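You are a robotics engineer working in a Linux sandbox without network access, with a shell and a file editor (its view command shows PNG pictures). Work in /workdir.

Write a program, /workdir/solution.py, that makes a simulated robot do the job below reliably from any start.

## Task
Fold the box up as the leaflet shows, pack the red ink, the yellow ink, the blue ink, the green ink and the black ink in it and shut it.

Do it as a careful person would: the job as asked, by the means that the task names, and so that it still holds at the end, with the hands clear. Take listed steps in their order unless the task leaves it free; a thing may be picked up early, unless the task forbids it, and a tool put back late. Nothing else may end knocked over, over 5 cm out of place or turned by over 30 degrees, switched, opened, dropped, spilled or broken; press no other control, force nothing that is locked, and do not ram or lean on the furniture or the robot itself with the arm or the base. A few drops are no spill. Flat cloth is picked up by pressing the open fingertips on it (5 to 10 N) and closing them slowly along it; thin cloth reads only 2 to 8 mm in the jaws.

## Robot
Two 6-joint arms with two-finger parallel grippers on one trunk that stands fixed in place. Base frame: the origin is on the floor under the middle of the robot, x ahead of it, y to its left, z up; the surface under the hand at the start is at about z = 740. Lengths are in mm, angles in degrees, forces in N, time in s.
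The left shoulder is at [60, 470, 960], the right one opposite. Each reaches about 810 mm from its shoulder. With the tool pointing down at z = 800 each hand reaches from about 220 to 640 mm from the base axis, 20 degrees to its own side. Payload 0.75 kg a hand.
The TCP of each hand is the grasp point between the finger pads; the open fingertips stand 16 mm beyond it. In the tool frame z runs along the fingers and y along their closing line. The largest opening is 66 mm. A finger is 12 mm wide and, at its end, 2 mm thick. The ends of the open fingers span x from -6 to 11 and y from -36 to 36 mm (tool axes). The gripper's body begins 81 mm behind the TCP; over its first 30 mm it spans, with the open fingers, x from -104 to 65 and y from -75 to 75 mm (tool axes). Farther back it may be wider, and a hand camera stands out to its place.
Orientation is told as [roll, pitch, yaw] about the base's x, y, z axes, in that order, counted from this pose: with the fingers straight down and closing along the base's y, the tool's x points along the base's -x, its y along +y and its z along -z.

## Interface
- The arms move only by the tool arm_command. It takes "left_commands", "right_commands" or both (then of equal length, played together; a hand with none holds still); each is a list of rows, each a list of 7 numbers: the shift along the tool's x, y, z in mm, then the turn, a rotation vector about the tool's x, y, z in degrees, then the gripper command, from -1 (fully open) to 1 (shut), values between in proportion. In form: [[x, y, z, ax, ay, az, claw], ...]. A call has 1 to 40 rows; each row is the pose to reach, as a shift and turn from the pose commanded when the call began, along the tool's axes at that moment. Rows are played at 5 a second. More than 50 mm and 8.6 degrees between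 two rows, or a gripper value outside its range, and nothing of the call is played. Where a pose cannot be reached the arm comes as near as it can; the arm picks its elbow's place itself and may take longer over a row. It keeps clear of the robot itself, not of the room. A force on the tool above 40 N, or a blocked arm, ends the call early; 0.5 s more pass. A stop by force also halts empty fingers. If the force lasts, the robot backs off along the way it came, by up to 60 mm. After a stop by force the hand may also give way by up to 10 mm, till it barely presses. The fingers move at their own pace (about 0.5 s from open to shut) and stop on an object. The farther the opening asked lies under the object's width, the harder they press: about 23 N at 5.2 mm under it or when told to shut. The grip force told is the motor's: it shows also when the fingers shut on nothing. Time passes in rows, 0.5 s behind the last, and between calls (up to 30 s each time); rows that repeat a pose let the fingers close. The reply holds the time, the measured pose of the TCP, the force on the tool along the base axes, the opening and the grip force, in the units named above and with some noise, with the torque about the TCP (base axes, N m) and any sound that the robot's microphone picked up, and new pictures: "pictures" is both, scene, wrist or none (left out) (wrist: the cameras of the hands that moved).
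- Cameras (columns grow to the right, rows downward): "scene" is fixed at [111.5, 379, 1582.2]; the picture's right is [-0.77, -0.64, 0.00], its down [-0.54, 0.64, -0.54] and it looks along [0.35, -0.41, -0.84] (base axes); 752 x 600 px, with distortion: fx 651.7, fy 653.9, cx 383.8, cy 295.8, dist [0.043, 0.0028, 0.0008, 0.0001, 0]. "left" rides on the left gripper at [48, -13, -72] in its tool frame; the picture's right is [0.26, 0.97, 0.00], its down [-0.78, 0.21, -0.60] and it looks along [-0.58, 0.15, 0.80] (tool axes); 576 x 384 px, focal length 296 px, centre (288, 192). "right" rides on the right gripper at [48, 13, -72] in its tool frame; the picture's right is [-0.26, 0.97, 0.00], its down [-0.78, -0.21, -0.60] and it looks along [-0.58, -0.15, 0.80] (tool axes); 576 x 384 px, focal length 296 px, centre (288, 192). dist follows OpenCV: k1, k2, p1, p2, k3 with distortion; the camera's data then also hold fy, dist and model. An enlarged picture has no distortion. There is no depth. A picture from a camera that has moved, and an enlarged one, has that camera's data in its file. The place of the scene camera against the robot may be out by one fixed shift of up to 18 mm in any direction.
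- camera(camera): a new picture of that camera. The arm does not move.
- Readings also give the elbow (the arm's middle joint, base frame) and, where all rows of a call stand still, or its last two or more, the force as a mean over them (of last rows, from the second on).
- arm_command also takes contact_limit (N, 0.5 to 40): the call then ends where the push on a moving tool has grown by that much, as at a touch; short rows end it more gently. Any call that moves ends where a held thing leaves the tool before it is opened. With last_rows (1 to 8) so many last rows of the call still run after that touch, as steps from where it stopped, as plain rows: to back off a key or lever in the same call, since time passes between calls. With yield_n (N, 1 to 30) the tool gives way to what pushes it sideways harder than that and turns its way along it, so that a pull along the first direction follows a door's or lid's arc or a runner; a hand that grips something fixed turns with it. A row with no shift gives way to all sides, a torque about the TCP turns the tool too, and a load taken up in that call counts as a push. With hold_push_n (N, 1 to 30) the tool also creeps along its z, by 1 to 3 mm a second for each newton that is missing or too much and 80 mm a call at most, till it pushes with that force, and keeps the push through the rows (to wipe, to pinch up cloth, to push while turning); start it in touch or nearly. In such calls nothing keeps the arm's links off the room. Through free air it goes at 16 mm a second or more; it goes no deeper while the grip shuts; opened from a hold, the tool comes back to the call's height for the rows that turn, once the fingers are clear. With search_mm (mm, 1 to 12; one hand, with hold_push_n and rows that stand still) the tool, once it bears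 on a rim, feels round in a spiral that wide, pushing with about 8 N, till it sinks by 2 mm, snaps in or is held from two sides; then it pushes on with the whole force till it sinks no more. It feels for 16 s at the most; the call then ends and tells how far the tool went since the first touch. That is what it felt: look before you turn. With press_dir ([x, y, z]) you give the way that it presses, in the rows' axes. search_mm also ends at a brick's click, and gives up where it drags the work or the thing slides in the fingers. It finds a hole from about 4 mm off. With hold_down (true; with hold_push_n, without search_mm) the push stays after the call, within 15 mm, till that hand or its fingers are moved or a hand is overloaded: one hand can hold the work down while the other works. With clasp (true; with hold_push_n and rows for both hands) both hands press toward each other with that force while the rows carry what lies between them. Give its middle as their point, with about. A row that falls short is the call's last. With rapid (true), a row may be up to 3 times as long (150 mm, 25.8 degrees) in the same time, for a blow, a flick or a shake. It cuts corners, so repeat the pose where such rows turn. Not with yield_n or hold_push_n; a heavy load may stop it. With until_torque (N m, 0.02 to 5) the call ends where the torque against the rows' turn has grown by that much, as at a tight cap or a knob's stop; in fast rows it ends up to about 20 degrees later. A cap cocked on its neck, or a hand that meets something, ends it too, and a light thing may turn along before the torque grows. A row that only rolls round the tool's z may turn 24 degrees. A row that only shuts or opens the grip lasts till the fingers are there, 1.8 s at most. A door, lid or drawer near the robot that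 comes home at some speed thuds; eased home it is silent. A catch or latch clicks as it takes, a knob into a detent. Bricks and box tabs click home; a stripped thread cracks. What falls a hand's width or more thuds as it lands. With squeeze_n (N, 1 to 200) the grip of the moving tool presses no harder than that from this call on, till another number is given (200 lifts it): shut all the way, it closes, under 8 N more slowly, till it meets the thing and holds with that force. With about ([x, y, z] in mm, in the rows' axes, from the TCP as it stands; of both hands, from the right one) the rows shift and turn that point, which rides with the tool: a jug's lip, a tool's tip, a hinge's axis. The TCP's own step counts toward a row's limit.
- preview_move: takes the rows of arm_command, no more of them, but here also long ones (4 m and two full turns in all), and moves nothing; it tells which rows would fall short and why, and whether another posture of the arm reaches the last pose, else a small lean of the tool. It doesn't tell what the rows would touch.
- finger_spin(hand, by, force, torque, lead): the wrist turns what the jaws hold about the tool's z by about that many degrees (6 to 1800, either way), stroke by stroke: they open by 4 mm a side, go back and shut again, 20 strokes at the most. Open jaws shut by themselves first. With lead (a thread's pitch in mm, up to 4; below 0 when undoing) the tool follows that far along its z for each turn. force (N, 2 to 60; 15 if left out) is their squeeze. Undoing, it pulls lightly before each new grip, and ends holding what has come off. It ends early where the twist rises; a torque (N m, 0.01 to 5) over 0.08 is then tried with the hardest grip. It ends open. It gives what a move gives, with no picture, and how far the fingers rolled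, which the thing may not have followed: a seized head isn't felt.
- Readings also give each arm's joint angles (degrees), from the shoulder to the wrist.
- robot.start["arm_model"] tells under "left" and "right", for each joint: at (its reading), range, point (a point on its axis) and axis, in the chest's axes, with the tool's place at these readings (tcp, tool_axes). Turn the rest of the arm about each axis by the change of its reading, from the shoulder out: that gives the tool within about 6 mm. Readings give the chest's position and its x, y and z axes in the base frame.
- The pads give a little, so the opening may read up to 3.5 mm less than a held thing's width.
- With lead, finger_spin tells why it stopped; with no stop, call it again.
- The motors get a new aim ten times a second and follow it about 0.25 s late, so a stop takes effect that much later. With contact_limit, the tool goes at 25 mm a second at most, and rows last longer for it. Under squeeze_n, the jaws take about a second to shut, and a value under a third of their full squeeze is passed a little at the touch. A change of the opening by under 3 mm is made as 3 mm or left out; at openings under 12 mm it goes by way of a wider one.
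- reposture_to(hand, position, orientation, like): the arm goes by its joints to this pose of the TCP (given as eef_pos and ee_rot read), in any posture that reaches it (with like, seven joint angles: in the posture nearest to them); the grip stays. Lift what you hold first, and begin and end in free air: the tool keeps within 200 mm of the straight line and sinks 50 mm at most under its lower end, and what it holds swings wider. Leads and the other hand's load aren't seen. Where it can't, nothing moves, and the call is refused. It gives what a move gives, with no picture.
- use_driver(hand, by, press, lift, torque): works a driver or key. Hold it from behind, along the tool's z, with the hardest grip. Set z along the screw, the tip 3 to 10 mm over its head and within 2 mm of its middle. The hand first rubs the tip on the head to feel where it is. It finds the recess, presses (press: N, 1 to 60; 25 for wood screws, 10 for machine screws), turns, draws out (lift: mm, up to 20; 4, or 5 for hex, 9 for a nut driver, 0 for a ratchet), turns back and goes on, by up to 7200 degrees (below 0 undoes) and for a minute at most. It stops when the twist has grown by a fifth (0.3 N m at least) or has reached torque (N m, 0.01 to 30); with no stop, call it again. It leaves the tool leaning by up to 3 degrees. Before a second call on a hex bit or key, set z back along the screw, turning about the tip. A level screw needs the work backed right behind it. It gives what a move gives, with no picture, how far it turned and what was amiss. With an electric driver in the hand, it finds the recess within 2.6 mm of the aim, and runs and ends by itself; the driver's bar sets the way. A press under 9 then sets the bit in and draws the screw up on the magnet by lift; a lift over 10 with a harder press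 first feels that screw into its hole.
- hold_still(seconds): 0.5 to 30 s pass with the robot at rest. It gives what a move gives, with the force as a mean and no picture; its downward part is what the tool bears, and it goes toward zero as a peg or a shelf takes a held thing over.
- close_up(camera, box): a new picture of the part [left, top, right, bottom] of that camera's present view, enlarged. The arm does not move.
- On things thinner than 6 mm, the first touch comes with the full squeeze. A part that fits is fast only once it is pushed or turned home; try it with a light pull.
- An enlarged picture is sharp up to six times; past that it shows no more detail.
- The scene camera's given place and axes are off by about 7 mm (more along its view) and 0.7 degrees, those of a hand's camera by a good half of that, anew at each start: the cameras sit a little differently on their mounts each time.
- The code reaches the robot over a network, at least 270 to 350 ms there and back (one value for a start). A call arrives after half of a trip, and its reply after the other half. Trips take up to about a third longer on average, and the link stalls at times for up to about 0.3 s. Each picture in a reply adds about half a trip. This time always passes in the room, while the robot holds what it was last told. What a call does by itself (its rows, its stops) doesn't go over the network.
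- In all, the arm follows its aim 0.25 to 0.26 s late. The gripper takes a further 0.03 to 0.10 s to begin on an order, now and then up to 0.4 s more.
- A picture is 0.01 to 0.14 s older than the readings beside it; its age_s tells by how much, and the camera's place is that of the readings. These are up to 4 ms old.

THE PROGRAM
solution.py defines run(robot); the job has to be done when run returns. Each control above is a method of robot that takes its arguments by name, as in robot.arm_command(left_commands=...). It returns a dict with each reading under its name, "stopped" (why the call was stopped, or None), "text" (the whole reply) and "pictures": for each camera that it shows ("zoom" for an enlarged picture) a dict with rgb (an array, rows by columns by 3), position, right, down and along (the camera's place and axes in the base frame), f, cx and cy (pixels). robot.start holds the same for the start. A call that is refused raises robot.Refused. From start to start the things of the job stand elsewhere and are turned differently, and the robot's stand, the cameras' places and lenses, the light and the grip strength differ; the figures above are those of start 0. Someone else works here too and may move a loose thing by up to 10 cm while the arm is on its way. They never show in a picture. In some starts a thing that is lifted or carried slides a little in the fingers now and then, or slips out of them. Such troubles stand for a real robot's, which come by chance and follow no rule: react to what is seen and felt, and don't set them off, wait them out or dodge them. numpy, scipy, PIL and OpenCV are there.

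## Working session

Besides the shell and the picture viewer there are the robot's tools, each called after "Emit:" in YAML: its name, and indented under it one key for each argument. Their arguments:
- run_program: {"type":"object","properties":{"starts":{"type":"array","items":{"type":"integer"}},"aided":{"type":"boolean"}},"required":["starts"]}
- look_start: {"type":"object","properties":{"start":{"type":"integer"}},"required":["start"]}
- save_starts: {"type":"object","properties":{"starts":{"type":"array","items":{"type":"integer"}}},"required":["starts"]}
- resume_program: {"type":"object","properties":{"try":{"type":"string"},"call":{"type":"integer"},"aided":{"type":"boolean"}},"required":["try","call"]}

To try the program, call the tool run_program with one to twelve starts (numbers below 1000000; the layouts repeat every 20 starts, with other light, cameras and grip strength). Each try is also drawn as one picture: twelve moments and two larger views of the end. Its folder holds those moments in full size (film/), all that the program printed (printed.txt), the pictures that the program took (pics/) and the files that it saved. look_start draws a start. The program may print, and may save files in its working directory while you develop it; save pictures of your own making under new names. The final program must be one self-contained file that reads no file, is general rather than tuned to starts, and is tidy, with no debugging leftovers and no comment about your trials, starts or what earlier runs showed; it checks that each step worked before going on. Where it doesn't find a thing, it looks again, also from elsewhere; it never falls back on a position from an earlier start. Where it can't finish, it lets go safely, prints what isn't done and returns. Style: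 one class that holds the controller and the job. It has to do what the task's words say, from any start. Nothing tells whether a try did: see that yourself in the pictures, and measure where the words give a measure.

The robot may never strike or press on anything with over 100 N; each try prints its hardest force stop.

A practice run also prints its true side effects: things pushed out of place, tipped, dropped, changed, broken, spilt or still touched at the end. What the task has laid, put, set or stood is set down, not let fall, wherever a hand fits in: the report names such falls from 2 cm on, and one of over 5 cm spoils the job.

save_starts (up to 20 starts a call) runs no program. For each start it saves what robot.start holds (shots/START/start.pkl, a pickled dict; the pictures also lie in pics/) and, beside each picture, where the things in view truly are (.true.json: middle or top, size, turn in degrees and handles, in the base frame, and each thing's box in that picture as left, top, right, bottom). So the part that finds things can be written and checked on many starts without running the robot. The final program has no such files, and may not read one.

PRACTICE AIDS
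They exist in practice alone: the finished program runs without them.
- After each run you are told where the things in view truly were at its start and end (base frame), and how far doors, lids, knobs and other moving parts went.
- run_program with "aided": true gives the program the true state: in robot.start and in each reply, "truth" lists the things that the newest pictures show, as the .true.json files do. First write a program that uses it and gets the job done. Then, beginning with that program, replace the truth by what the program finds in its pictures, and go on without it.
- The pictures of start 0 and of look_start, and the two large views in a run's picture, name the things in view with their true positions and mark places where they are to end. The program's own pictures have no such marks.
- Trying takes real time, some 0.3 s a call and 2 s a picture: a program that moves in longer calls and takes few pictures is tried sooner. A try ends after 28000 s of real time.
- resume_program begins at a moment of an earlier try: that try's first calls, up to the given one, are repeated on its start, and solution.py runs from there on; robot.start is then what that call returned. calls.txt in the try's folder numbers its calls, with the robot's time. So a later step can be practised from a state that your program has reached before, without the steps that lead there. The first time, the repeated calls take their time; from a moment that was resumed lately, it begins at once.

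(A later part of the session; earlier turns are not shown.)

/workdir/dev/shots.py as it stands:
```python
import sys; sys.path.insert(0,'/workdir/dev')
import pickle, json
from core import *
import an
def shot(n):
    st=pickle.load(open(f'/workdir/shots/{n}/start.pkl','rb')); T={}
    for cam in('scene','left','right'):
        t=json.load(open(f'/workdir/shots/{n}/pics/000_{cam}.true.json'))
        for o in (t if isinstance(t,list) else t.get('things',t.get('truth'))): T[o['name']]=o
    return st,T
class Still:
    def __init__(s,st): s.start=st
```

```bash
cd /workdir/dev; cat parts/40_track.py parts/45_inks.py; ls; cat build.py; cat tail.py
```

```text
    # ---------------------------------------------------------------- finding the box in any state of folding

    def visible_edges(self, view, box, angles):
        """The box's edge points that a camera sees: place, way out across the edge, panel, and whether card lies behind."""
        poses = box @ np.array(list(panel_poses(angles).values()))
        use = np.array([True] + [abs(angles.get(name, 0.0)) > 30 for name in CREASES])[EDGE_CREASES]
        panel, eye = EDGE_PANELS[use], view["pose"][:3, 3]
        points = np.einsum("nij,nj->ni", poses[panel, :3, :3], EDGE_POINTS[use]) + poses[panel, :3, 3]
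        normals, faces = np.einsum("nij,nj->ni", poses[panel, :3, :3], EDGE_NORMALS[use]), poses[panel, :3, 2]
        distance = np.linalg.norm(points - eye, axis=1, keepdims=True)
        out = np.cross(np.cross(faces, normals), (points - eye) / distance)
        slant = np.linalg.norm(out, axis=1, keepdims=True)
        out *= np.where((out * normals).sum(1, keepdims=True) < 0, -1, 1) / np.maximum(slant, 1e-6)
        points += faces * np.sign((out * faces).sum(1, keepdims=True)) * CARD / 2
        origins = np.einsum("pji,pj->pi", poses[:, :3, :3], eye - poses[:, :3, 3])[:, None]
        rays = ((points + out - eye) / distance) @ poses[:, :3, :3]
        lengths = (CARD / 2 - origins[..., 2]) / np.where(np.abs(rays[..., 2]) < 1e-6, 1e-6, rays[..., 2])
        cells = np.clip(origins[..., :2] + lengths[..., None] * rays[..., :2] + MAP_CENTRE + 0.5, 0, 2 * MAP_CENTRE - 1).astype(int)
        hit = (PANEL_MAP[cells[..., 1], cells[..., 0]] == np.arange(len(poses))[:, None]) & (lengths > 0)
        nearest = np.where(hit, lengths, np.inf).min(0)
        keep = (nearest > distance[:, 0] - 4.0) & (slant[:, 0] > 0.3) & self.in_picture(view, *self.project(view, points))
        return points[keep], out[keep], panel[keep], np.isfinite(nearest[keep])

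    def edge_profiles(self, view, edges, reach):
        """How much the picture looks like each edge at offsets of up to `reach` mm across it; NaN where the robot hides it."""
        points, out, _, inner = edges
        pixels = self.project(view, points)[0]
        steps = np.arange(-reach - 2.0, reach + 2.1, 0.5)
        probes = pixels[:, None] + (self.project(view, points + out)[0] - pixels)[:, None] * steps[:, None]
        card, light, hidden, table = np.moveaxis(self.lookup(view["clues"], probes), -1, 0)
        rim = (card[:, :-8] + card[:, 2:-6] - card[:, 6:-2] - card[:, 8:]) / 2
        fold = np.abs(light[:, 2:-6] - light[:, 6:-2]) / 0.3
        likeness = np.where(inner[:, None], np.maximum(rim, 0.8 * np.tanh(fold)), rim) - 0.5 * table[:, :-8]
        return steps[4:-4], np.where((hidden[:, :-8] + hidden[:, 8:] > 0.5) & (table[:, :-8] < 0.5), np.nan, likeness)

    def support(self, views, box, angles, slack=2.0):
        """For each edge point in sight, its panel and how well the pictures show it (-0.5 to 1)."""
        panels, values = [], []
        for view in views:
            edges = self.visible_edges(view, box, angles)
            likeness = self.edge_profiles(view, edges, slack)[1].max(1)
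            panels.append(edges[2][~np.isnan(likeness)])
            values.append(likeness[~np.isnan(likeness)])
        return np.concatenate(panels), np.concatenate(values)

    def search_pose(self, views, box, angles, span, swivel, step):
        """The place within `span` mm and `swivel` degrees at which the box's silhouette fits best."""
        shifts, turns = np.arange(-span, span + 0.1, step), np.arange(-swivel, swivel + 0.1, step / 3.0)
        grid = np.stack(np.meshgrid(shifts, shifts, 0.0), -1).reshape(-1, 3)
        scores = -0.01 * np.linalg.norm(grid, axis=1) - 0.03 * np.abs(turns)[:, None]
        for view in views:
            points, out, _, inner = self.visible_edges(view, box, angles)
            for way, sign in ((-0.8 * step, 1), (0.8 * step, -1)):
                probes = (points + way * out)[~inner][::max(2, int(step / 2))]
                for row, angle in enumerate(turns if len(probes) else ()):
                    clues = self.lookup(view["clues"], self.project(view, apply(hinge(box[:3, 3], 2, angle), probes) + grid[:, None])[0])
                    scores[row] += sign * (clues[..., 0] - clues[..., 3]).sum(1)
        row, column = np.unravel_index(scores.argmax(), scores.shape)
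        return shift(*grid[column]) @ hinge(box[:3, 3], 2, turns[row]) @ box

    def search_angle(self, views, box, angles, name, low, high):
        """The angle of one crease at which the pictures show the box best."""
        options = np.arange(low, high, 2.0 if name in ("back wall", "lid", "front wall") else 4.0)
        scores = [(self.support(views, box, {**angles, name: a}, 2.5)[1] - 0.3).sum() - 0.03 * abs(a - angles.get(name, 0.0)) for a in options]
        return options[np.argmax(scores)]

    def refine(self, views, box, angles, reaches):
        """Fits the box's place and its creases to the edges nearby; each camera may be a little off."""
        start, first = box, np.array([angles.get(name, 0.0) for name in CREASES])
        spread = np.r_[8.0, 8.0, 3.0, np.where((first == 0) | [name in self.set_creases for name in CREASES], 0.05, 6.0), np.repeat([view.get("doubt", 1.5) for view in views], 3)]
        x = np.zeros(len(spread))
        for reach in reaches:
            poses = panel_poses(angles)
            axes = np.array([(box @ poses[name])[:3, :3] @ np.cross([*PANELS[name][2], 0], UP) for name in CREASES])
            pivots = np.array([apply(box @ poses[name], [*PANELS[name][1], CARD / 2]) for name in CREASES])
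            rows, errors, weights = [], [], []
            for number, view in enumerate(views):
                columns = slice(3 + len(CREASES) + 3 * number, 6 + len(CREASES) + 3 * number)
                view = dict(view, pose=shift(*x[columns]) @ view["pose"])
                points, out, panel, inner = edges = self.visible_edges(view, box, angles)
                steps, likeness = self.edge_profiles(view, edges, reach)
                likeness = np.nan_to_num(likeness) * np.exp(-0.5 * (steps / reach) ** 2)
                peak = np.maximum(likeness - 0.8 * likeness.max(1, keepdims=True), 0) * (np.abs(steps - steps[likeness.argmax(1)][:, None]) < 2)
                row = np.zeros((len(points), len(x)))
                row[:, :2], row[:, columns] = out[:, :2], -out
                row[:, 2] = np.radians(np.cross(points - box[:3, 3], out)[:, 2])
                row[:, 3:3 + len(CREASES)] = np.radians((np.cross(points[:, None] - pivots, out[:, None]) * axes).sum(2)) * HANGS_ON[panel]
                rows.append(row)
                errors.append(peak @ steps / np.maximum(peak.sum(1), 1e-6))
                weights.append(np.clip(likeness.max(1) - 0.25, 0, 1) * np.where(inner, 0.15, 0.4))
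            rows, errors, weights, change = np.vstack(rows), np.concatenate(errors), np.concatenate(weights), np.zeros(len(x))
            for _ in range(4):
                weighted = rows.T * (weights / (1 + ((errors - rows @ change) / (0.3 * reach + 0.3)) ** 2))
                change = np.linalg.solve(weighted @ rows + np.diag(spread**-2.0), weighted @ errors - x / spread**2)
            x += change
            box = shift(x[0], x[1]) @ hinge(start[:3, 3], 2, x[2]) @ start
            angles = {name: a + d for name, a, d in zip(CREASES, first, x[3:]) if a != 0}
        return box, angles

    def fit_box(self, views, box, angles, creases):
        """The box's place and angles, searching the given creases over their ranges; and the share of edges that agree."""
        box = self.search_pose(views, box, angles, 12.0, 5.0, 3.0)
        for name, (low, high) in creases.items():
            angles = {**angles, name: self.search_angle(views, box, angles, name, low, high)}
        box, angles = self.refine(views, box, angles, (6, 5, 4, 3, 3, 2, 2))
        values = self.support(views, box, angles)[1]
        return box, angles, (values > 0.35).sum() / max(len(values), 100)

    def find_box(self, *names):
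        """Looks at the box with all free cameras, and searches the angles of the named creases anew. Tells how far it had moved."""
        self.wait(0.5)
        corners = np.vstack([apply(panel, np.c_[PANELS[name][3], 0 * PANELS[name][3][:, 0]]) for name, panel in panel_poses(self.angles).items()])
        views = [self.hand_view(h) for h in HANDS if self.holding[h] is None and np.linalg.norm(self.target(h)[:3, 3] - self.box[:3, 3]) < 400]
        views.append(self.scene_view(apply(self.box, block(corners.min(0) - 20, corners.max(0) + 30, 500))))
        creases = {name: RANGES.get(name, (0, 120)) for name in names}
        box, angles, share = self.fit_box(views, self.box, self.angles, creases)
        if share < 0.75:
            loose = {name: RANGES.get(name, (0, 120)) for name in CREASES if name in angles and name not in self.set_creases}
            options = [(box, angles, share), self.fit_box(views, box, angles, {**loose, **creases})]
            if options[1][2] < 0.75:
                start = self.search_pose(views + [self.scene_view()], self.box, self.angles, 126, 45, 9)
                options.append(self.fit_box(views, start, self.angles, creases))
            box, angles, share = max(options, key=lambda option: (self.support(views, *option[:2])[1] - 0.3).sum())
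        self.log_box(box, angles, share, names)
        if share < 0.55:
            raise GiveUp("the box is not seen well enough")
        way, self.box, self.angles = inverse(self.box) @ box, box, angles
        return np.linalg.norm(way[:2, 3]) + 2.5 * abs(yaw_of(way))

    def check_box(self):
        """Looks at the box just before a hand goes to it."""
        if self.find_box() > 25.0:
            raise GiveUp("the box has moved")

    # ---------------------------------------------------------------- finding the inks

    def from_above(self, view, image, height):
        """An image of a view laid out on the table map, for things at this height over the table."""
        pixels, depth = self.project(view, TABLE_MAP + (self.table + height) * UP)
        return self.lookup(image, np.where(self.in_picture(view, pixels, depth)[..., None], pixels, -9.0))

    @staticmethod
    def ink_colours(view):
        """For each ink, how much each pixel has its colour."""
        red, green, blue = np.moveaxis(view["level"], -1, 0)
        return {"red": ramp(red - green, 0.3, 0.55),
                "yellow": ramp(np.minimum(red, green) - blue, 0.33, 0.65) * ramp(green - red, -0.3, -0.22) * ramp(green, 4.5, 4.8),
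                "blue": ramp(blue - np.maximum(red, green), 0.15, 0.3),
                "green": ramp(np.minimum(green - red - 0.15, green - blue), 0.12, 0.25),
                "black": ramp(green, 4.75, 4.25) * ramp(red - green, -0.1, -0.04) * ramp(np.ptp(view["level"], axis=2), 0.5, 0.38)}

    def spot_inks(self, view):
        """The pots that a view shows, as a pale label on a coloured disc: how far each is from the camera, and its place."""
        pale = view["level"].min(2)
        above, found = self.from_above(view, pale, POT_HEIGHT), {}
        x, y = MAP_STEP * np.mgrid[-14:15, -14:15]
        radius, angles, contrasts = np.hypot(x, y), np.radians(np.arange(0, 180, 15)), []
        mean = lambda image, kernel: cv2.filter2D(image, -1, kernel / kernel.sum())
        for angle in angles:
            across = x * np.cos(angle) + y * np.sin(angle)
            flanks = [mean(above, (side * across > 7) & (radius < 17)) for side in (-1, 1)]
            contrasts.append(mean(above, (np.abs(across) < 4) & (radius < 15)) - np.maximum(*flanks))
        around = mean(self.from_above(view, view["clues"][..., 0] + view["clues"][..., 3], POT_HEIGHT), (radius > 22) & (radius < 28))
        for colour, mask in self.ink_colours(view).items():
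            disc = self.from_above(view, mask, POT_HEIGHT)
            score = mean(disc, radius < 18) - 0.5 * mean(disc, (radius > 22) & (radius < 28))
            score *= np.sqrt(np.clip(np.max(contrasts, 0), 0, 1)) * (0.2 + around)
            for _ in range(4):
                row, column = np.unravel_index(score.argmax(), score.shape)
                if score[row, column] < 0.06:
                    break
                spot = self.fit_pot(view, pale, mask, TABLE_MAP[row, column], angles[np.argmax([c[row, column] for c in contrasts])])
                if spot is not None:
                    found[colour] = np.linalg.norm(spot - view["pose"][:3, 3]), spot
                    break
                score[max(row - 8, 0):row + 9, max(column - 8, 0):column + 9] = 0
        return found

    def fit_pot(self, view, pale, mask, spot, angle):
        """The middle of a pot's foot from the label and the disc on its top, or None if no pot is there."""
        spot = np.r_[spot[:2], self.table + CARD * self.in_box(spot)]
        top = np.stack([*np.mgrid[-25:26, -25:26], np.full((51, 51), POT_HEIGHT)], -1)
        radius, blur = np.hypot(top[..., 0], top[..., 1]), 0.4 + np.linalg.norm(spot - view["pose"][:3, 3]) / view["f"]
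        label = ramp(np.abs(top[..., 0]) - 5.0, blur, -blur) * ramp(np.abs(top[..., 1]) - 15.2, blur, -blur)
        disc, image = ramp(radius - 19.5, blur, -blur) * (1 - label), np.dstack([np.exp(pale), mask])

        def likeness(x):
            seen = self.lookup(image, self.project(view, spot + [x[0], x[1], 0] + top @ turn(2, x[2]).T)[0])
            return correlation(seen[radius < 18, 0], label[radius < 18]), correlation(seen[radius < 25, 1], disc[radius < 25])

        start = np.array([0.0, 0.0, np.degrees(angle)])
        fit = minimize(lambda x: -sum(likeness(x)), start, method="Nelder-Mead",
                       options=dict(initial_simplex=np.vstack([start, start + np.diag([2, 2, 6])]), xatol=0.2, fatol=0.003))
        return spot + [*fit.x[:2], 0] if likeness(fit.x)[0] > 0.8 and -fit.fun > 1.56 else None

    def find_leaflet(self, view):
        """Notes how far away the foot of the leaflet stands, and how far it reaches to the left."""
        red, green, blue = np.moveaxis(self.from_above(view, view["level"], 0.0), -1, 0)
        _, _, hidden, table = np.moveaxis(self.from_above(view, view["clues"], 0.0) > 0.5, -1, 0)
        paper = (green > np.median(green[table]) + 0.2) & (red - green > -0.06) & (blue - green > -0.16)
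        foot = cv2.morphologyEx((table[:-8] & paper[6:-2] & paper[8:]).astype(np.uint8), cv2.MORPH_OPEN, np.ones((1, 9)))
        row = np.argmax(foot.sum(1) * (TABLE_MAP[:-8, 0, 0] > 480))
        if foot[row].sum() * MAP_STEP > 80:
            middle = int(np.median(np.nonzero(foot[row])[0]))
            beside = np.convolve((paper | hidden)[row + 5:row + 15, middle:].any(0), np.ones(7), "same") == 0
            self.leaflet = TABLE_MAP[row + 3, middle + np.r_[beside[:-1], True].argmax() - 3, :2]

    def in_box(self, spot):
        x, y, _ = apply(inverse(self.box), spot)
        return abs(x) < 80 and abs(y) < 58

    def note_inks(self, views):
        """Takes each pot's place from the nearest view that shows it, notes where the table is bare, and tells which pots were seen."""
        sightings = {}
        for view in views:
            self.bare |= cv2.morphologyEx((self.from_above(view, view["clues"], 0.0)[..., 3] > 0.5).astype(np.uint8), cv2.MORPH_CLOSE, np.ones((9, 9)))
            for colour, sighting in self.spot_inks(view).items():
                sightings.setdefault(colour, []).append(sighting)
        self.inks.update({colour: min(seen, key=lambda sighting: sighting[0])[1] for colour, seen in sightings.items()})
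        return set(sightings)

    def survey_inks(self, wanted=INKS):
        """Looks for the pots with the scene camera and from above, from one place after another till all are seen."""
        seen = self.note_inks([self.scene_view()])
        for hand, x, y, azimuth in INK_LOOKOUTS:
            self.park(OTHER[hand])
            self.travel(hand, pose(None, [x, y, self.table + 230.0]) @ facing(azimuth, 65), FULL_OPEN)
            self.wait(0.5)
            seen |= self.note_inks([self.hand_view(hand), self.scene_view()])
            if seen >= set(wanted):
                return
        raise GiveUp(f"the {' and the '.join(sorted(set(wanted) - seen))} ink cannot be found")
an.py
build.py
con.py
core.py
dall
data11.py
dry.py
e1.py
e2.py
ed.py
geom.py
harness.py
harness_v1.py
lg.py
lib0.py
model.py
o1.py
o2.py
o3.py
o4.py
opt.py
parts
parts_v1
sag.py
sag2.py
sag3.py
sag4.py
sag5.py
shots.py
t_ink.py
t_ink2.py
t_track.py
tail.py
top.py
x1.py
x2.py
x3.py
x4.py
x5.py
x6.py
x7.py
x8.py
x9.py
xl.py
xlid.py
"""build.py [final | dev | EXP.py [RUNDIR CKNAME]]"""
import sys,glob,pickle,os,re
os.chdir('/workdir/dev')
core=''.join(open(f).read() for f in sorted(glob.glob('parts/*.py')))
open('core.py','w').write(core)
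if len(sys.argv)>1 and sys.argv[1]=='final':
    lines=[l for l in core.split('\n') if not re.match(r'\s*self\.(trace|log|log_box|begin|ck)\(',l)]
    open('../solution.py','w').write('\n'.join(lines)+open('tail.py').read())
elif len(sys.argv)>1:
    res=None
    if len(sys.argv)>2:
        r,st=(sys.argv[2].split('_')+['*'])[:2]
        d=sorted(glob.glob(f'/workdir/runs/{int(r):03d}_start{st}'))[0]; name=sys.argv[3]
        if os.path.exists(f'{d}/ck_{name}.pkl'): res=open(f'{d}/ck_{name}.pkl','rb').read()
        else:
            _,D,_=pickle.load(open(f'{d}/ck_end.pkl','rb')); L=pickle.load(open(d+'/log.pkl','rb'))[0]; n=int(name); T={}
            for e in L:
                if e['n']<=n:
                    for t in e.get('truth') or []: T[t['name']]=dict(t,n=e['n'])
                    if 'left_eef_pos' in e: D['reading']={k:v for k,v in e.items() if k not in('pictures','truth','state')}
                    if 'state' in e: D.update(pickle.loads(e['state']))
            res=pickle.dumps((n,D,T))
        print('resume',os.path.basename(d),'call',pickle.loads(res)[0])
    open('../solution.py','w').write(core+open('harness.py').read()+f'\nRESUME={res!r}\n'+('' if sys.argv[1]=='dev' else open(sys.argv[1]).read()))


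def run(robot):
    InkBoxPacker(robot).run()
```

```bash
cd /workdir/dev; cat harness.py; cat ed.py; cat lg.py; cat dry.py; cat dall; cat ../pr ../cmp
```

```text
import pickle, traceback, time, os
np.set_printoptions(precision=1, suppress=True, linewidth=250)
NAMES = {'box front wall': 'front wall', 'box wall top': 'wall top', 'box inner wall': 'inner wall', 'box back wall': 'back wall', 'box lid': 'lid', 'box lid flap': 'flap'}
for a, b in (('right', 'near'), ('left', 'far')):
    NAMES.update({f'box {a} side': f'{b} side', f'box {a} front ear': f'{b} front ear', f'box {a} back ear': f'{b} back ear', f'box {a} lid wing': f'{b} wing'})
SHORT = {n: ''.join(w[0] for w in n.split()) for n in CREASES}; SHORT.update({'lid': 'lid', 'flap': 'flap', 'near wing': 'nW', 'far wing': 'fW'})
class Spy:
    def __init__(s, robot, n0=0):
        s._r = robot; s.start = robot.start; s.Refused = robot.Refused; s.n = n0; s.log = []; s.fits = []; s.truth = {}; s.tag = ''; s.job = None; s.shown = {}; s.npic = 0
        s.note('start', {}, robot.start)
    def note(s, name, kw, r):
        for t in r.get('truth', []) or []: s.truth[t['name']] = dict(t, n=s.n)
        if name != 'start':
            for c, p in (r.get('pictures') or {}).items(): p['index'] = s.npic; p['n'] = s.n; s.npic += 1
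        e = {k: v for k, v in r.items() if k != 'text'}; e['pictures'] = {c: {k: v for k, v in p.items() if k != 'rgb'} for c, p in (r.get('pictures') or {}).items()}
        extra = [l[:110] for l in r['text'].split('\n') if l and not l.startswith(('time_s', 'left_', 'right_', 'chest', 'left joints', 'right joints')) and 'times; it has' not in l and not l.startswith('stops so far')]
        if extra and name not in ('start', 'camera', 'close_up'): print('   !', s.n, extra)
        e.update(tag=s.tag, call=name, n=s.n, extra=extra)
        j = s.job
        if j is not None: e.update(state=pickle.dumps({k: v for k, v in j.__dict__.items() if k not in ('robot', 'bare', 'reading', 'scene')}))
        s.log.append(e)
    def __getattr__(s, name):
        f = getattr(s._r, name)
        def call(**kw):
            r = f(**kw); s.n += 1; s.note(name, kw, r); return r
        return call
class Dev(InkBoxPacker):
    dry = False; fix = np.eye(4)
    def ck(s, name=None):
        if s.dry: return
        d = {k: v for k, v in s.__dict__.items() if k != 'robot'}; d['reading'] = {k: v for k, v in s.reading.items() if k != 'pictures'}
        d['bare'] = np.packbits(s.bare)
        pickle.dump((s.robot.n, d, s.robot.truth), open(f'ck_{name or s.robot.n}.pkl', 'wb'))
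    def begin(s, what):
        s.robot.tag = what; s.ck(); print('==', s.robot.n, 't%.0f' % s.reading['time_s'], what)
        s.robot.troubles = getattr(s.robot.job, '_tr', 0) + (what == 'find the box again'); s._tr = s.robot.troubles
        if STOP and what.startswith(STOP) or s._tr > MAXTR or s.reading['time_s'] > MAXT: raise KeyboardInterrupt
    def log(s, *a):
        print('  ', s.robot.n, *a)
    def true_box(s):
        b = s.robot.truth['box']; return s.fix @ pose(turn(2, b['yaw']), [*b['centre'][:2], 740])
    def true_angles(s): return {NAMES[k]: t['now'] for k, t in s.robot.truth.items() if k in NAMES}
    def ang(s):
        out = []
        for n, a in s.true_angles().items():
            if abs(a - s.robot.shown.get(n, 0)) >= 2.5: out.append(f"{SHORT[n]}={a:.0f}"); s.robot.shown[n] = a
        return ' '.join(out)
    def trace(s, hand, note, frame=np.eye(4), attitude=np.eye(4)):
        if s.dry: return
        aided = 'box' in s.robot.truth
        B = s.true_box() if aided else s.box; W = inverse(frame) @ inverse(B) @ s.where(hand) @ inverse(attitude); d = inverse(s.box) @ B
        print('  ', s.robot.n, note, W[:3, 3].round().astype(int), 'F', ((B @ frame)[:3, :3].T @ s.reading[hand + '_force']).round().astype(int), s.ang(), 'd(%.0f %.0f %.0f)' % (d[0, 3], d[1, 3], yaw_of(d)),
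              'op%.0f/%.0f' % (s.reading[hand + '_opening'], s.reading[hand + '_finger_force']) if s.opening[hand] < 65 else '')
    def fit_box(s, views, box, angles, creases):
        out = InkBoxPacker.fit_box(s, views, box, angles, creases)
        if not getattr(s, 'noted', False):
            s.robot.fits.append(dict(n=s.robot.n, tag=s.robot.tag, views=[{k: v for k, v in w.items() if k not in ('rgb', 'level', 'clues')} for w in views], box=box, angles=dict(angles), creases=creases,
                set_creases=set(s.set_creases), out=out, truth=(s.true_box(), s.true_angles()) if 'box' in s.robot.truth else None))
        s.noted = True
        return out
    def log_box(s, box, angles, share, names):
        s.noted = False; text = ' '.join(f"{SHORT[n]}:{angles.get(n, 0):.0f}" for n in names); bad = False
        if 'box' in s.robot.truth:
            d = inverse(s.true_box()) @ box; A = s.true_angles(); bad = np.linalg.norm(d[:2, 3]) > 5 or abs(yaw_of(d)) > 2.5
            wrong = {n: angles.get(n, 0) - a for n, a in A.items() if abs(angles.get(n, 0) - a) > (5 if n in names or n == 'back wall' else 10)}
            bad |= any(abs(e) > 12 for e in wrong.values())
            text += ' e(%.0f %.0f %.0f) ' % (d[0, 3], d[1, 3], yaw_of(d)) + ' '.join(f"{SHORT[n]}{e:+.0f}" for n, e in wrong.items()) + ' | ' + s.ang() + (' tilt %d' % s.robot.truth['box']['tilt'] if s.robot.truth['box']['tilt'] else '')
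        print('  ', s.robot.n, 'VISION' if bad else 'see', 'q%.2f' % share, '(%.0f %.0f %.0f)' % (box[0, 3], box[1, 3], yaw_of(box) % 360), text)
    def calibrate(s):
        InkBoxPacker.calibrate(s); s.noted = False
        if 'box' in s.robot.truth: s.fix = shift(*(s.box[:3, 3] - s.true_box()[:3, 3])); print('fix', s.fix[:3, 3], 'yaw %.1f' % yaw_of(inverse(s.true_box()) @ s.box))
    def note_inks(s, views):
        seen = InkBoxPacker.note_inks(s, views); T = s.robot.truth
        print('  ', s.robot.n, 'inks', ' '.join(c + str(s.inks[c][:2].round().astype(int)) + ('e%.0f' % np.linalg.norm((s.inks[c] - apply(s.fix, T[c + ' ink']['centre']))[:2]) if c + ' ink' in T else '') for c in INKS if c in seen))
        return seen
def revive(robot, blob):
    n, d, truth = pickle.loads(blob)
    spy = Spy(robot, n); job = Dev.__new__(Dev); job.__dict__.update(d); job.robot = spy; spy.truth = dict(truth, **spy.truth)
    job.bare = np.unpackbits(job.bare)[:TABLE_MAP[..., 0].size].reshape(TABLE_MAP.shape[:2])
    return job
def run(robot):
    job = revive(robot, RESUME) if RESUME else Dev(Spy(robot))
    job.robot.job = job; job._tr = 0
    try: experiment(job)
    except KeyboardInterrupt: pass
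    except Exception: print(traceback.format_exc()[-1500:])
    finally:
        pickle.dump((job.robot.log, job.robot.fits), open('log.pkl', 'wb')); job.ck('end'); print('END t%.0f' % job.reading['time_s'], job.robot.n)
STOP = None; MAXTR = 4; MAXT = 2200
def experiment(s):
    if RESUME: s.work = s.carry_on
    s.run()
def sub(p,a,b):
    import glob
    p=glob.glob('/workdir/dev/parts/'+p+'*')[0] if not p.endswith('.py') or p[0].isdigit() else '/workdir/dev/'+p
    s=open(p).read(); assert s.count(a)>=1,(p,a); open(p,'w').write(s.replace(a,b))
def between(p,a,b,new):
    import glob
    p=glob.glob('/workdir/dev/parts/'+p+'*')[0]
    s=open(p).read(); i=s.index(a); k=s.index(b,i+1) if b else len(s); open(p,'w').write(s[:i]+new+s[k:])
import sys,glob,pickle; sys.path.insert(0,'/workdir/dev')
from core import *
import shots
np.set_printoptions(precision=0,suppress=True,linewidth=200)
def folder(r): 
    a,b=r.split('_'); return glob.glob(f'/workdir/runs/{int(a):03d}_start{b}')[0]
def load(r): return pickle.load(open(folder(r)+'/log.pkl','rb'))
def job(e):
    j=InkBoxPacker.__new__(InkBoxPacker); j.__dict__.update(pickle.loads(e['state'])); j.reading=e; return j
def show(r,a,b):
    for e in load(r)[0]:
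        if a<=e['n']<=b and 'state' in e and 'left_eef_pos' in e and e['call'] not in('camera','close_up'):
            j=job(e); s=f"{e['n']} {e['call'][:4]}"
            for h in HANDS: s+=f" | {(inverse(j.box)@j.where(h))[:3,3]} aim{(inverse(j.box)@j.target(h))[:3,3]} F{j.box[:3,:3].T@e[h+'_force']} op{e[h+'_opening']:.0f}/{e[h+'_finger_force']:.0f}"
            print(s.replace('. ',' ').replace('.]',']').replace('  ',' '))
def pics(r): return sorted(glob.glob(folder(r)+'/pics/*.png'))
def sheet(files,cols=3,w=560,out='/workdir/v.png'):
    ims=[cv2.imread(f) if isinstance(f,str) else f for f in files]; ims=[cv2.resize(i,(w,int(i.shape[0]*w/i.shape[1])),interpolation=cv2.INTER_AREA) for i in ims]; h=max(i.shape[0] for i in ims)
    ims=[cv2.copyMakeBorder(i,0,h-i.shape[0],0,0,0) for i in ims]
    for i,f in zip(ims,files):
        if isinstance(f,str): cv2.putText(i,f.split('/')[-1][:-4],(5,18),0,.6,(0,0,255),2)
    ims+=[0*ims[0]]*(-len(ims)%cols); cv2.imwrite(out,np.vstack([np.hstack(ims[i:i+cols]) for i in range(0,len(ims),cols)]))
def picmap(r):
    P=[f for f in pics(r) if not f.split('/')[-1].startswith('000')]; m={}
    for e in load(r)[0][1:]:
        for c,p in e['pictures'].items(): m[e['n']]=P[p['index']]
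    return m
if __name__=='__main__':
    if sys.argv[1]=='p': m=picmap(sys.argv[2]); sheet([m[n] for n in m if any(a<=n<=b for a,b in eval(sys.argv[3]))],int(sys.argv[4]) if len(sys.argv)>4 else 3,int(sys.argv[5]) if len(sys.argv)>5 else 480)
    else: show(sys.argv[1],int(sys.argv[2]),int(sys.argv[3]))
import sys; sys.path.insert(0,'/workdir/dev')
import shots, geom
from geom import cloud, body, forearm, Mock
from core import *
ns={'__name__':'sol','RESUME':None}; exec(open('/workdir/dev/core.py').read()+open('/workdir/dev/harness.py').read(),ns); Dev=ns['Dev']
NOM={'side':82,'ear':84,'front wall':46,'back wall':44,'wing':85,'flap':70,'lid':93}
LEAF=[(630,96),(606,40),(614,0),(610,0),(590,44),(638,0),(586,88),(648,16),(636,46),(634,-6),(636,116),(580,52),(598,24),(566,-70),(622,-12),(566,-105),(624,36),(630,-102),(632,18),(592,65)]
def dry(n,verbose=False,until=None):
    st,T=shots.shot(n); m=Mock(None,st); spy=ns['Spy'](m); j=Dev(spy); m.j=j; j.dry=True; worst={}; at={}; out=[]
    ns['print']=(lambda *a,**k: out.append(' '.join(map(str,a))))
    j.box=pose(turn(2,T['box']['yaw']),[*T['box']['centre'][:2],740])
    inks={c:np.array([*T[c+' ink']['centre'][:2],740.]) for c in INKS if c+' ink' in T}
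    for k,c in enumerate(INKS): inks.setdefault(c,np.array([250.+60*k,max(p[1] for p in inks.values())+0,740]))
    j.inks=inks; X,Y=TABLE_MAP[...,0],TABLE_MAP[...,1]; j.bare=((X>250)&(X<600)&(Y<max(105,max(p[1] for p in inks.values())+30))).astype(np.uint8)
    j.leaflet=LEAF[n]
    def find_box(*names):
        m.t+=5
        for k in names:
            if k=='back wall' and 'flap' in names: j.angles[k]=30
            elif k=='front wall' and j.clicks: j.angles[k]=90
            else: j.angles[k]=next(v for w,v in NOM.items() if k.endswith(w))
        return 0
    j.find_box=find_box; j.look_at_pot=lambda hand,c,grip:(j.travel(hand, j.raised(hand, grip @ shift(z=-75), 75), FULL_OPEN, 80),0)[1]; j.has_pot=lambda h:True
    rep=m.reply
    def reply():
        r=rep()
        if j.holding['left']=='wall': r['left_opening']=9; r['text']='heard: click' if not j.set_creases else ''
        return r
    m.reply=reply
    def view_blank(hand,*a):
        j.hand_view=lambda h:{}; j.fit_camera=lambda *a:(0,0,0); Dev.view_blank(j,hand,*a)
    play=Dev.play; cache={}
    def chk(plans,**k):
        N=max(map(len,plans.values())); prev=dict(j.goal); free=sys._getframe(1).f_code.co_name=='swing'
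        key=(j.box.tobytes(),str(j.angles),str(j.inks))
        if key not in cache:
            saved=j.inks; j.inks={}; cache.clear(); cache[key]=j.obstacles(); j.inks=saved
        for i in range(0,N):
            C={};w={}
            for h in HANDS:
                q,o=plans[h][min(i,len(plans[h])-1)][:2] if h in plans else (j.goal[h],j.opening[h])
                M=j.hand_at(h,q); C[h]=apply(M,cloud(h,o)); F=forearm(j,h,q)
                if h in plans:
                    a=geom.env_clear(C[h],LEAF[n][0]); b=geom.env_clear(F,LEAF[n][0])
                    w[h[0]+'plat']=min(a[0],b[0]-40)+10; w[h[0]+'leaf']=min(geom.env_clear(np.vstack([C[h][C[h][:,1]<LEAF[n][1]+10],[[0,0,900]]]),LEAF[n][0])[1],b[1]-40)+15; B=apply(M,body(h,o)); w[h[0]+'low']=B[:,2].min()-740+5
                    z=C[h][(C[h][:,1]>25)]; 
                    pots=[p for c,p in j.inks.items() if c not in spy.tag and c not in j.packed]
                    if pots: w[h[0]+'pots']=12+min(np.linalg.norm(np.maximum(np.c_[np.linalg.norm(C[h][:,:2]-p[:2],axis=1)-21,C[h][:,2]-761],0),axis=1).min() for p in pots)
                    w[h[0]+'q5']=abs(q[4])+8; w[h[0]+'dq']=35-abs(q-prev[h]).max(); prev[h]=q
                    if free: w[h[0]+'free']=cache[key].query(C[h],distance_upper_bound=40)[0].min()+5
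            w['hands']=cKDTree(C['left']).query(C['right'],distance_upper_bound=50)[0].min()
            W=worst.setdefault(spy.tag,{})
            for k_,v in w.items():
                if v<W.get(k_,1e9): W[k_]=v; hh='left' if k_[0]=='l' else 'right' if k_[0]=='r' else list(plans)[0]; at[spy.tag,k_]=apply(inverse(j.box),j.hand_at(hh,prev[hh])[:3,3]).round().astype(int).tolist()
        return play(j,plans,**k)
    j.play=chk; ns['STOP']=until; j.take_stock=lambda: (_ for _ in ()).throw(KeyboardInterrupt)
    try:
        spy.tag='cal'
        for h in HANDS: j.park(h)
        for h in HANDS:
            for l in BLANK_LOOKOUTS: view_blank(h,*l)
            j.park(h)
        spy.tag='survey'
        for hand,x,y,az in INK_LOOKOUTS: j.park(OTHER[hand]); j.travel(hand,pose(None,[x,y,970.])@facing(az,65),FULL_OPEN)
        j.carry_on()
    except KeyboardInterrupt: pass
    except Exception:
        import traceback; print(spy.tag,traceback.format_exc()[-600:])
    print('#',n,'time',round(m.t),[l for l in out if 'Trying' in l],[l.split('carry')[1][:70] for l in out if 'carry' in l and float(l.split()[4])<4])
    if verbose: print('\n'.join(out))
    for t,w in worst.items():
        s=' '.join(f'{k}={v:.0f}'+str(at[t,k]).replace(' ','') for k,v in w.items() if v<20)
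        if s: print('   ',t,s)
if __name__=='__main__':
    for n in eval(sys.argv[1]): dry(n,'v' in sys.argv[2:],next((a[2:] for a in sys.argv[2:] if a.startswith('u=')),None))
cd /workdir/dev; (python dry.py "range(0,20,2)" > /tmp/d1 2>&1 &  python dry.py "range(1,20,2)" > /tmp/d2 2>&1; wait); cat /tmp/d1 /tmp/d2 | grep -v "side up hands=1[789][^ ]*$\|front ear in hands=1[67][^ ]*$\|rlow=20[^ ]*$" | cut -c1-330
#!/bin/bash
r=${1%_*}; s=${1#*_}; [ "$r" = "$1" ] && s='*'
d=$(ls -d /workdir/runs/$(printf %03d $r)_start$s | head -1); grep -v '^\.\.\.\.' $d/printed.txt | grep -v '^$' | cut -c1-${2:-200}
#!/bin/bash
# cmp RUN 'step regex' 'line regex'
for d in /workdir/runs/$(printf %03d $1)_start*; do s=${d##*start}; awk -v s=$s -v a="$2" -v b="$3" '/^==/{p=($0~a); next} p&&$0~b{sub(/^ +/,""); print s": "$0}' $d/printed.txt | cut -c1-${4:-150}; done
```

```bash
cd /workdir; ./pr 47_0 | tail -70; ./cmp 47 'shut' '.*' | head -90
```

```text
   573 inks blue[460 154]e3
   575 took [-102 -232    6] F [ 4 -4  5]  d(1 0 1) op41/23
   586 inks red[ 326 -111]e0 blue[324 -51]e1
   586 packed blue [-1.5  2.8  0. ]
== 586 t1138 pack the green ink
   589 see q0.94 (367 -79 181)  e(-0 -1 -1)  | 
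   589 carry green left -0.2 [452.7 230.9 747. ] [408.9 -52.6 750. ] [ 0.3 -0.2 -0.9]
   594 inks green[453 230]e3 black[616 193]e4
   596 took [ -95 -306    5] F [ 4 -3  4]  d(0 1 1) op41/23
   607 inks yellow[ 408 -109]e1 blue[323 -52]e0 green[407 -54]e1
   607 packed green [-1.4 -1.6  0. ]
== 607 t1172 pack the black ink
   610 see q0.94 (368 -80 181)  e(-0 -0 -1)  | 
   610 carry black left 0.3 [616.5 192.6 747. ] [367.7 -81.1 750. ] [ 0.3 -0.2 -0.9]
   615 inks black[616 193]e4
   617 took [-259 -268    4] F [ 6 -4  5]  d(0 0 1) op41/23
   628 inks red[ 322 -113]e0 yellow[ 409 -109]e1 green[414 -52]e2 black[367 -82]e1
   628 packed black [-0.7 -0.8  0. ]
== 628 t1208 shut the lid
   637 see q0.95 (368 -80 181)  e(-0 -0 -1)  | 
   640 up [  1  85 100] F [7 5 3] bw=88 lid=6 d(0 1 1) op60/0
   641 ajar [-1 53 51] F [6 4 6] lid=63 wt=77 fbe=90 d(0 1 -0) op64/1
   645 see q0.94 (368 -79 181)  e(-1 -1 -0)  | nbe=90
   646 at flap [ -1 -74  95] F [ 6 -8  4]  d(1 1 0) op50/0
   647 tuck 66 90 [  0 -64  84] F [  7 -11   6] lid=69 flap=78 d(1 1 0) op50/0
   648 tuck 69 108 [ -4 -61  78] F [  8 -20  12] bw=86 lid=77 flap=82 d(-0 2 0) op50/0
   649 tuck 80 104 [ -5 -61  78] F [  9 -25  27]  d(-2 3 0) op51/3
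   650 off [   3 -101   83] F [-7  7 -7] bw=90 lid=80 flap=66 d(-2 2 0) op50/0
   651 down [-2 48 34] F [ 0  5 15] lid=85 flap=42 d(-2 1 0) op65/5
   ! 653 ['stopped in row 3 (right hand): the held thing left the tool; the commanded pose is now the measured one']
Trying to shut the lid: stopped in row 3 (right hand): the held thing left the tool; the commanded pose is now the measured one
== 653 t1256 find the box again
   671 VISION q0.91 (370 -67 182) bw:49 lid:54 flap:60 nbe:108 nW:85 fbe:113 fW:86 e(1 -1 -0) nbe+22 fbe+26 | nbe=86 bw=52 lid=51 flap=64 fbe=86
   673 inks red[ 325 -102]e3 yellow[411 -96]e2 blue[327 -41]e1 black[369 -71]e0
== 673 t1291 shut the lid
   681 VISION q0.94 (370 -67 182)  e(0 -1 -0) nbe+23 fbe+29 | 
   684 up [ 0 65 75] F [ 9 17 18] nbe=108 bw=73 lid=58 fW=85 fbe=113 d(-9 -6 1) op64/2
   685 ajar [ 0 57 70] F [ 6 11 21] bw=79 fW=88 fbe=116 d(-9 -6 1) op66/6
   689 see q0.87 (381 -61 182)  e(-1 -1 -1)  | bw=82 lid=60
   690 at flap [ -1 -54 125] F [ 6 -8  3] nbe=89 lid=69 fbe=89 d(1 1 1) op50/0
   691 tuck 63 90 [ -1 -45 110] F [ 6 -8  4] bw=86 lid=74 d(1 1 1) op50/0
   692 tuck 66 108 [  2 -42 100] F [ 5 -8  4]  d(0 1 1) op50/0
   693 tuck 80 104 [  1 -48  71] F [1 0 6] bw=90 lid=84 flap=53 d(0 0 1) op50/0
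   694 off [ -2 -98  84] F [-6  7 -7] flap=45 d(0 0 1) op50/0
   695 down [ 1 48 34] F [ 1  4 16] flap=40 d(-1 -1 1) op65/4
   ! 697 ['stopped in row 3 (right hand): the held thing left the tool; the commanded pose is now the measured one']
Trying to shut the lid: stopped in row 3 (right hand): the held thing left the tool; the commanded pose is now the measured one
== 697 t1343 find the box again
   715 VISION q0.95 (382 -57 183) bw:87 lid:83 flap:60 nbe:77 nW:77 fbe:77 fW:75 e(-0 -1 -0) nbe-13 nW-11 fW-14 fbe-13 | ns=90 flap=56 fs=91
   717 inks 
== 717 t1378 shut the lid
   723 VISION q0.92 (381 -57 183)  e(-0 -1 -0) nbe-12 nW-11 fW-14 fbe-14 | 
   ! 724 ['stopped in row 7 (left hand): the force on the tool passed its limit at 40 N (the readings are from after the ']
Trying to shut the lid: stopped in row 7 (left hand): the force on the tool passed its limit at 40 N (the readings are from after the stop); the commanded pose is now the measured one
== 724 t1395 find the box again
   741 VISION q0.86 (387 -69 183) bw:85 lid:83 flap:48 nbe:75 nW:77 fbe:75 fW:76 e(1 -1 -1) nbe-14 nW-11 flap+20 fW-12 fbe-15 | bw=87 wt=85 iw=94 flap=28
   743 inks 
== 743 t1427 fold the flap
   749 VISION q0.81 (388 -69 183)  e(0 -1 -1) nbe-13 nW-10 fW-13 fbe-15 | 
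   ! 750 ['stopped in row 7 (left hand): the force on the tool passed its limit at 40 N (the readings are from after the ']
Trying to fold the flap: stopped in row 7 (left hand): the force on the tool passed its limit at 40 N (the readings are from after the stop); the commanded pose is now the measured one
== 750 t1444 find the box again
   767 VISION q0.84 (395 -82 184) bw:85 lid:85 flap:31 nbe:75 nW:77 fbe:75 fW:74 e(1 -1 -1) nbe-15 nW-11 fW-14 fbe-15 | 
   769 inks 
== 769 t1476 fold the flap
   775 VISION q0.96 (396 -82 184)  e(0 -1 -1) nbe-13 nW-11 fW-14 fbe-17 | 
   ! 776 ['stopped in row 7 (left hand): the force on the tool passed its limit at 40 N (the readings are from after the ']
Trying to fold the flap: stopped in row 7 (left hand): the force on the tool passed its limit at 40 N (the readings are from after the stop); the commanded pose is now the measured one
== 776 t1493 find the box again
END t1493 776
0: 637 see q0.95 (368 -80 181)  e(-0 -0 -1)  | 
0: 640 up [  1  85 100] F [7 5 3] bw=88 lid=6 d(0 1 1) op60/0
0: 641 ajar [-1 53 51] F [6 4 6] lid=63 wt=77 fbe=90 d(0 1 -0) op64/1
0: 645 see q0.94 (368 -79 181)  e(-1 -1 -0)  | nbe=90
0: 646 at flap [ -1 -74  95] F [ 6 -8  4]  d(1 1 0) op50/0
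0: 647 tuck 66 90 [  0 -64  84] F [  7 -11   6] lid=69 flap=78 d(1 1 0) op50/0
0: 648 tuck 69 108 [ -4 -61  78] F [  8 -20  12] bw=86 lid=77 flap=82 d(-0 2 0) op50/0
0: 649 tuck 80 104 [ -5 -61  78] F [  9 -25  27]  d(-2 3 0) op51/3
0: 650 off [   3 -101   83] F [-7  7 -7] bw=90 lid=80 flap=66 d(-2 2 0) op50/0
0: 651 down [-2 48 34] F [ 0  5 15] lid=85 flap=42 d(-2 1 0) op65/5
0: ! 653 ['stopped in row 3 (right hand): the held thing left the tool; the commanded pose is now the measured one']
0: Trying to shut the lid: stopped in row 3 (right hand): the held thing left the tool; the commanded pose is now the measured one
0: 681 VISION q0.94 (370 -67 182)  e(0 -1 -0) nbe+23 fbe+29 | 
0: 684 up [ 0 65 75] F [ 9 17 18] nbe=108 bw=73 lid=58 fW=85 fbe=113 d(-9 -6 1) op64/2
0: 685 ajar [ 0 57 70] F [ 6 11 21] bw=79 fW=88 fbe=116 d(-9 -6 1) op66/6
0: 689 see q0.87 (381 -61 182)  e(-1 -1 -1)  | bw=82 lid=60
0: 690 at flap [ -1 -54 125] F [ 6 -8  3] nbe=89 lid=69 fbe=89 d(1 1 1) op50/0
0: 691 tuck 63 90 [ -1 -45 110] F [ 6 -8  4] bw=86 lid=74 d(1 1 1) op50/0
0: 692 tuck 66 108 [  2 -42 100] F [ 5 -8  4]  d(0 1 1) op50/0
0: 693 tuck 80 104 [  1 -48  71] F [1 0 6] bw=90 lid=84 flap=53 d(0 0 1) op50/0
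0: 694 off [ -2 -98  84] F [-6  7 -7] flap=45 d(0 0 1) op50/0
0: 695 down [ 1 48 34] F [ 1  4 16] flap=40 d(-1 -1 1) op65/4
0: ! 697 ['stopped in row 3 (right hand): the held thing left the tool; the commanded pose is now the measured one']
0: Trying to shut the lid: stopped in row 3 (right hand): the held thing left the tool; the commanded pose is now the measured one
0: 723 VISION q0.92 (381 -57 183)  e(-0 -1 -0) nbe-12 nW-11 fW-14 fbe-14 | 
0: ! 724 ['stopped in row 7 (left hand): the force on the tool passed its limit at 40 N (the readings are from after the ']
0: Trying to shut the lid: stopped in row 7 (left hand): the force on the tool passed its limit at 40 N (the readings are from after the stop); the co
11: 555 see q0.92 (367 -79 180)  e(-1 0 0)  | 
11: 558 up [ -2  86 100] F [6 4 4] bw=88 lid=7 d(-0 1 -0) op60/0
11: 559 ajar [-1 52 53] F [5 3 7] fbe=90 lid=61 d(-0 1 -0) op63/2
11: 563 see q0.96 (367 -80 180)  e(0 0 0)  | nbe=90
11: 564 at flap [  1 -68  98] F [ 4 -7  4]  d(-0 -0 -0) op50/0
11: 565 tuck 64 90 [  1 -61  88] F [ 6 -9  4] flap=88 lid=66 d(-0 -0 -0) op50/0
11: 566 tuck 67 108 [ -1 -58  78] F [  4 -12   5] bw=85 flap=97 lid=75 d(-0 1 -0) op50/0
11: 567 tuck 80 104 [ -1 -60  56] F [ 1 -5  8] flap=106 lid=83 d(-0 1 -0) op50/0
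11: 568 off [  0 -97  84] F [-6  7 -6] flap=92 d(1 -2 -0) op50/0
11: 569 down [-1 51 30] F [ 1  0 10] iw=103 flap=86 lid=93 d(1 -1 -0) op64/2
11: 577 VISION q0.91 (366 -78 180) lid:94 e(0 1 0) fbe-13 | 
11: END t1141 585
17: 687 see q0.92 (368 -79 180)  e(-2 -0 -1)  | 
17: 690 up [-1 86 98] F [6 5 3] bw=89 lid=6 d(2 2 1) op58/0
17: 691 ajar [-3 52 51] F [5 4 6] lid=64 fbe=90 d(2 2 1) op62/1
17: 695 see q0.78 (366 -78 181)  e(-1 -3 -0) bw-8 nbe-11 | nbe=90
17: 696 at flap [ -1 -69  95] F [ 4 -6  4]  d(1 3 0) op50/0
17: 697 tuck 73 90 [ -1 -59  85] F [ 5 -9  5] lid=74 flap=88 d(1 3 0) op50/0
17: 698 tuck 76 108 [ -2 -57  73] F [  4 -11   4] bw=86 flap=111 d(1 4 0) op50/0
17: 699 tuck 80 104 [  0 -59  67] F [-1 -1  3] lid=78 flap=108 d(1 4 0) op50/0
17: 700 off [  -1 -105   83] F [-6  7 -6] flap=93 d(1 3 0) op50/0
17: 701 down [-2 50 28] F [ 6  7 12] lid=96 flap=84 d(-0 1 0) op62/24
17: 709 VISION q0.92 (369 -72 181) lid:95 e(-2 0 -0) fbe-15 | 
17: END t1380 717
19: 785 see q0.94 (366 -84 178)  e(-0 -0 -0)  | 
19: 788 up [-1 84 98] F [6 5 3] bw=89 lid=6 d(0 1 0) op60/0
19: 789 ajar [ 0 52 52] F [6 5 6] nbe=90 lid=62 fbe=90 d(0 1 0) op64/1
19: 793 see q0.81 (367 -87 178)  e(-1 -0 -0)  | 
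19: 794 at flap [  2 -69 102] F [ 6 -7  2]  d(1 0 0) op50/0
19: 795 tuck 64 90 [  2 -60  89] F [  7 -11   4] lid=68 flap=83 d(-0 0 0) op49/0
19: 796 tuck 67 108 [  0 -58  81] F [  6 -12   6] bw=85 lid=75 flap=92 d(-1 2 0) op50/0
19: 797 tuck 80 104 [  0 -62  56] F [ 4 -7  8] lid=84 flap=103 d(-1 2 -1) op50/1
19: 798 off [ -2 -99  84] F [-7  7 -7] flap=92 d(1 0 0) op50/0
19: 799 down [-1 50 29] F [ 0  1 10] lid=94 flap=86 d(1 0 0) op64/3
19: 807 see q0.91 (367 -85 178) lid:89 e(-1 1 -0) lid-5 | 
19: END t1527 815
5: 604 see q0.80 (364 -77 180)  e(-0 -5 0) bw-5 | 
5: 607 up [ 0 83 99] F [7 5 4] bw=90 lid=6 d(0 5 -0) op60/0
5: 608 ajar [ 0 53 52] F [6 4 6] lid=61 fbe=90 d(0 2 -0) op63/2
5: 612 see q0.89 (365 -78 180)  e(-2 -0 -1)  | nbe=90
5: 613 at flap [ -2 -70  98] F [ 6 -6  2]  d(1 0 1) op50/0
5: 614 tuck 65 90 [ -1 -62  89] F [  5 -11   4] lid=66 flap=86 d(1 0 1) op50/0
5: 615 tuck 68 108 [ -3 -60  79] F [  6 -12   5] bw=86 lid=76 flap=91 d(1 2 1) op50/0
5: 616 tuck 80 104 [ -3 -61  56] F [ 1 -4  8] lid=83 flap=105 d(1 2 1) op50/0
5: 617 off [ -3 -98  86] F [-7  7 -6] flap=92 d(2 -1 1) op50/0
5: 618 down [ 0 50 29] F [ 2  1 10] lid=93 flap=87 d(2 -1 1) op63/3
5: 626 see q0.85 (363 -72 181) lid:96 e(1 -3 0) bw-6 | 
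5: END t1287 634
```

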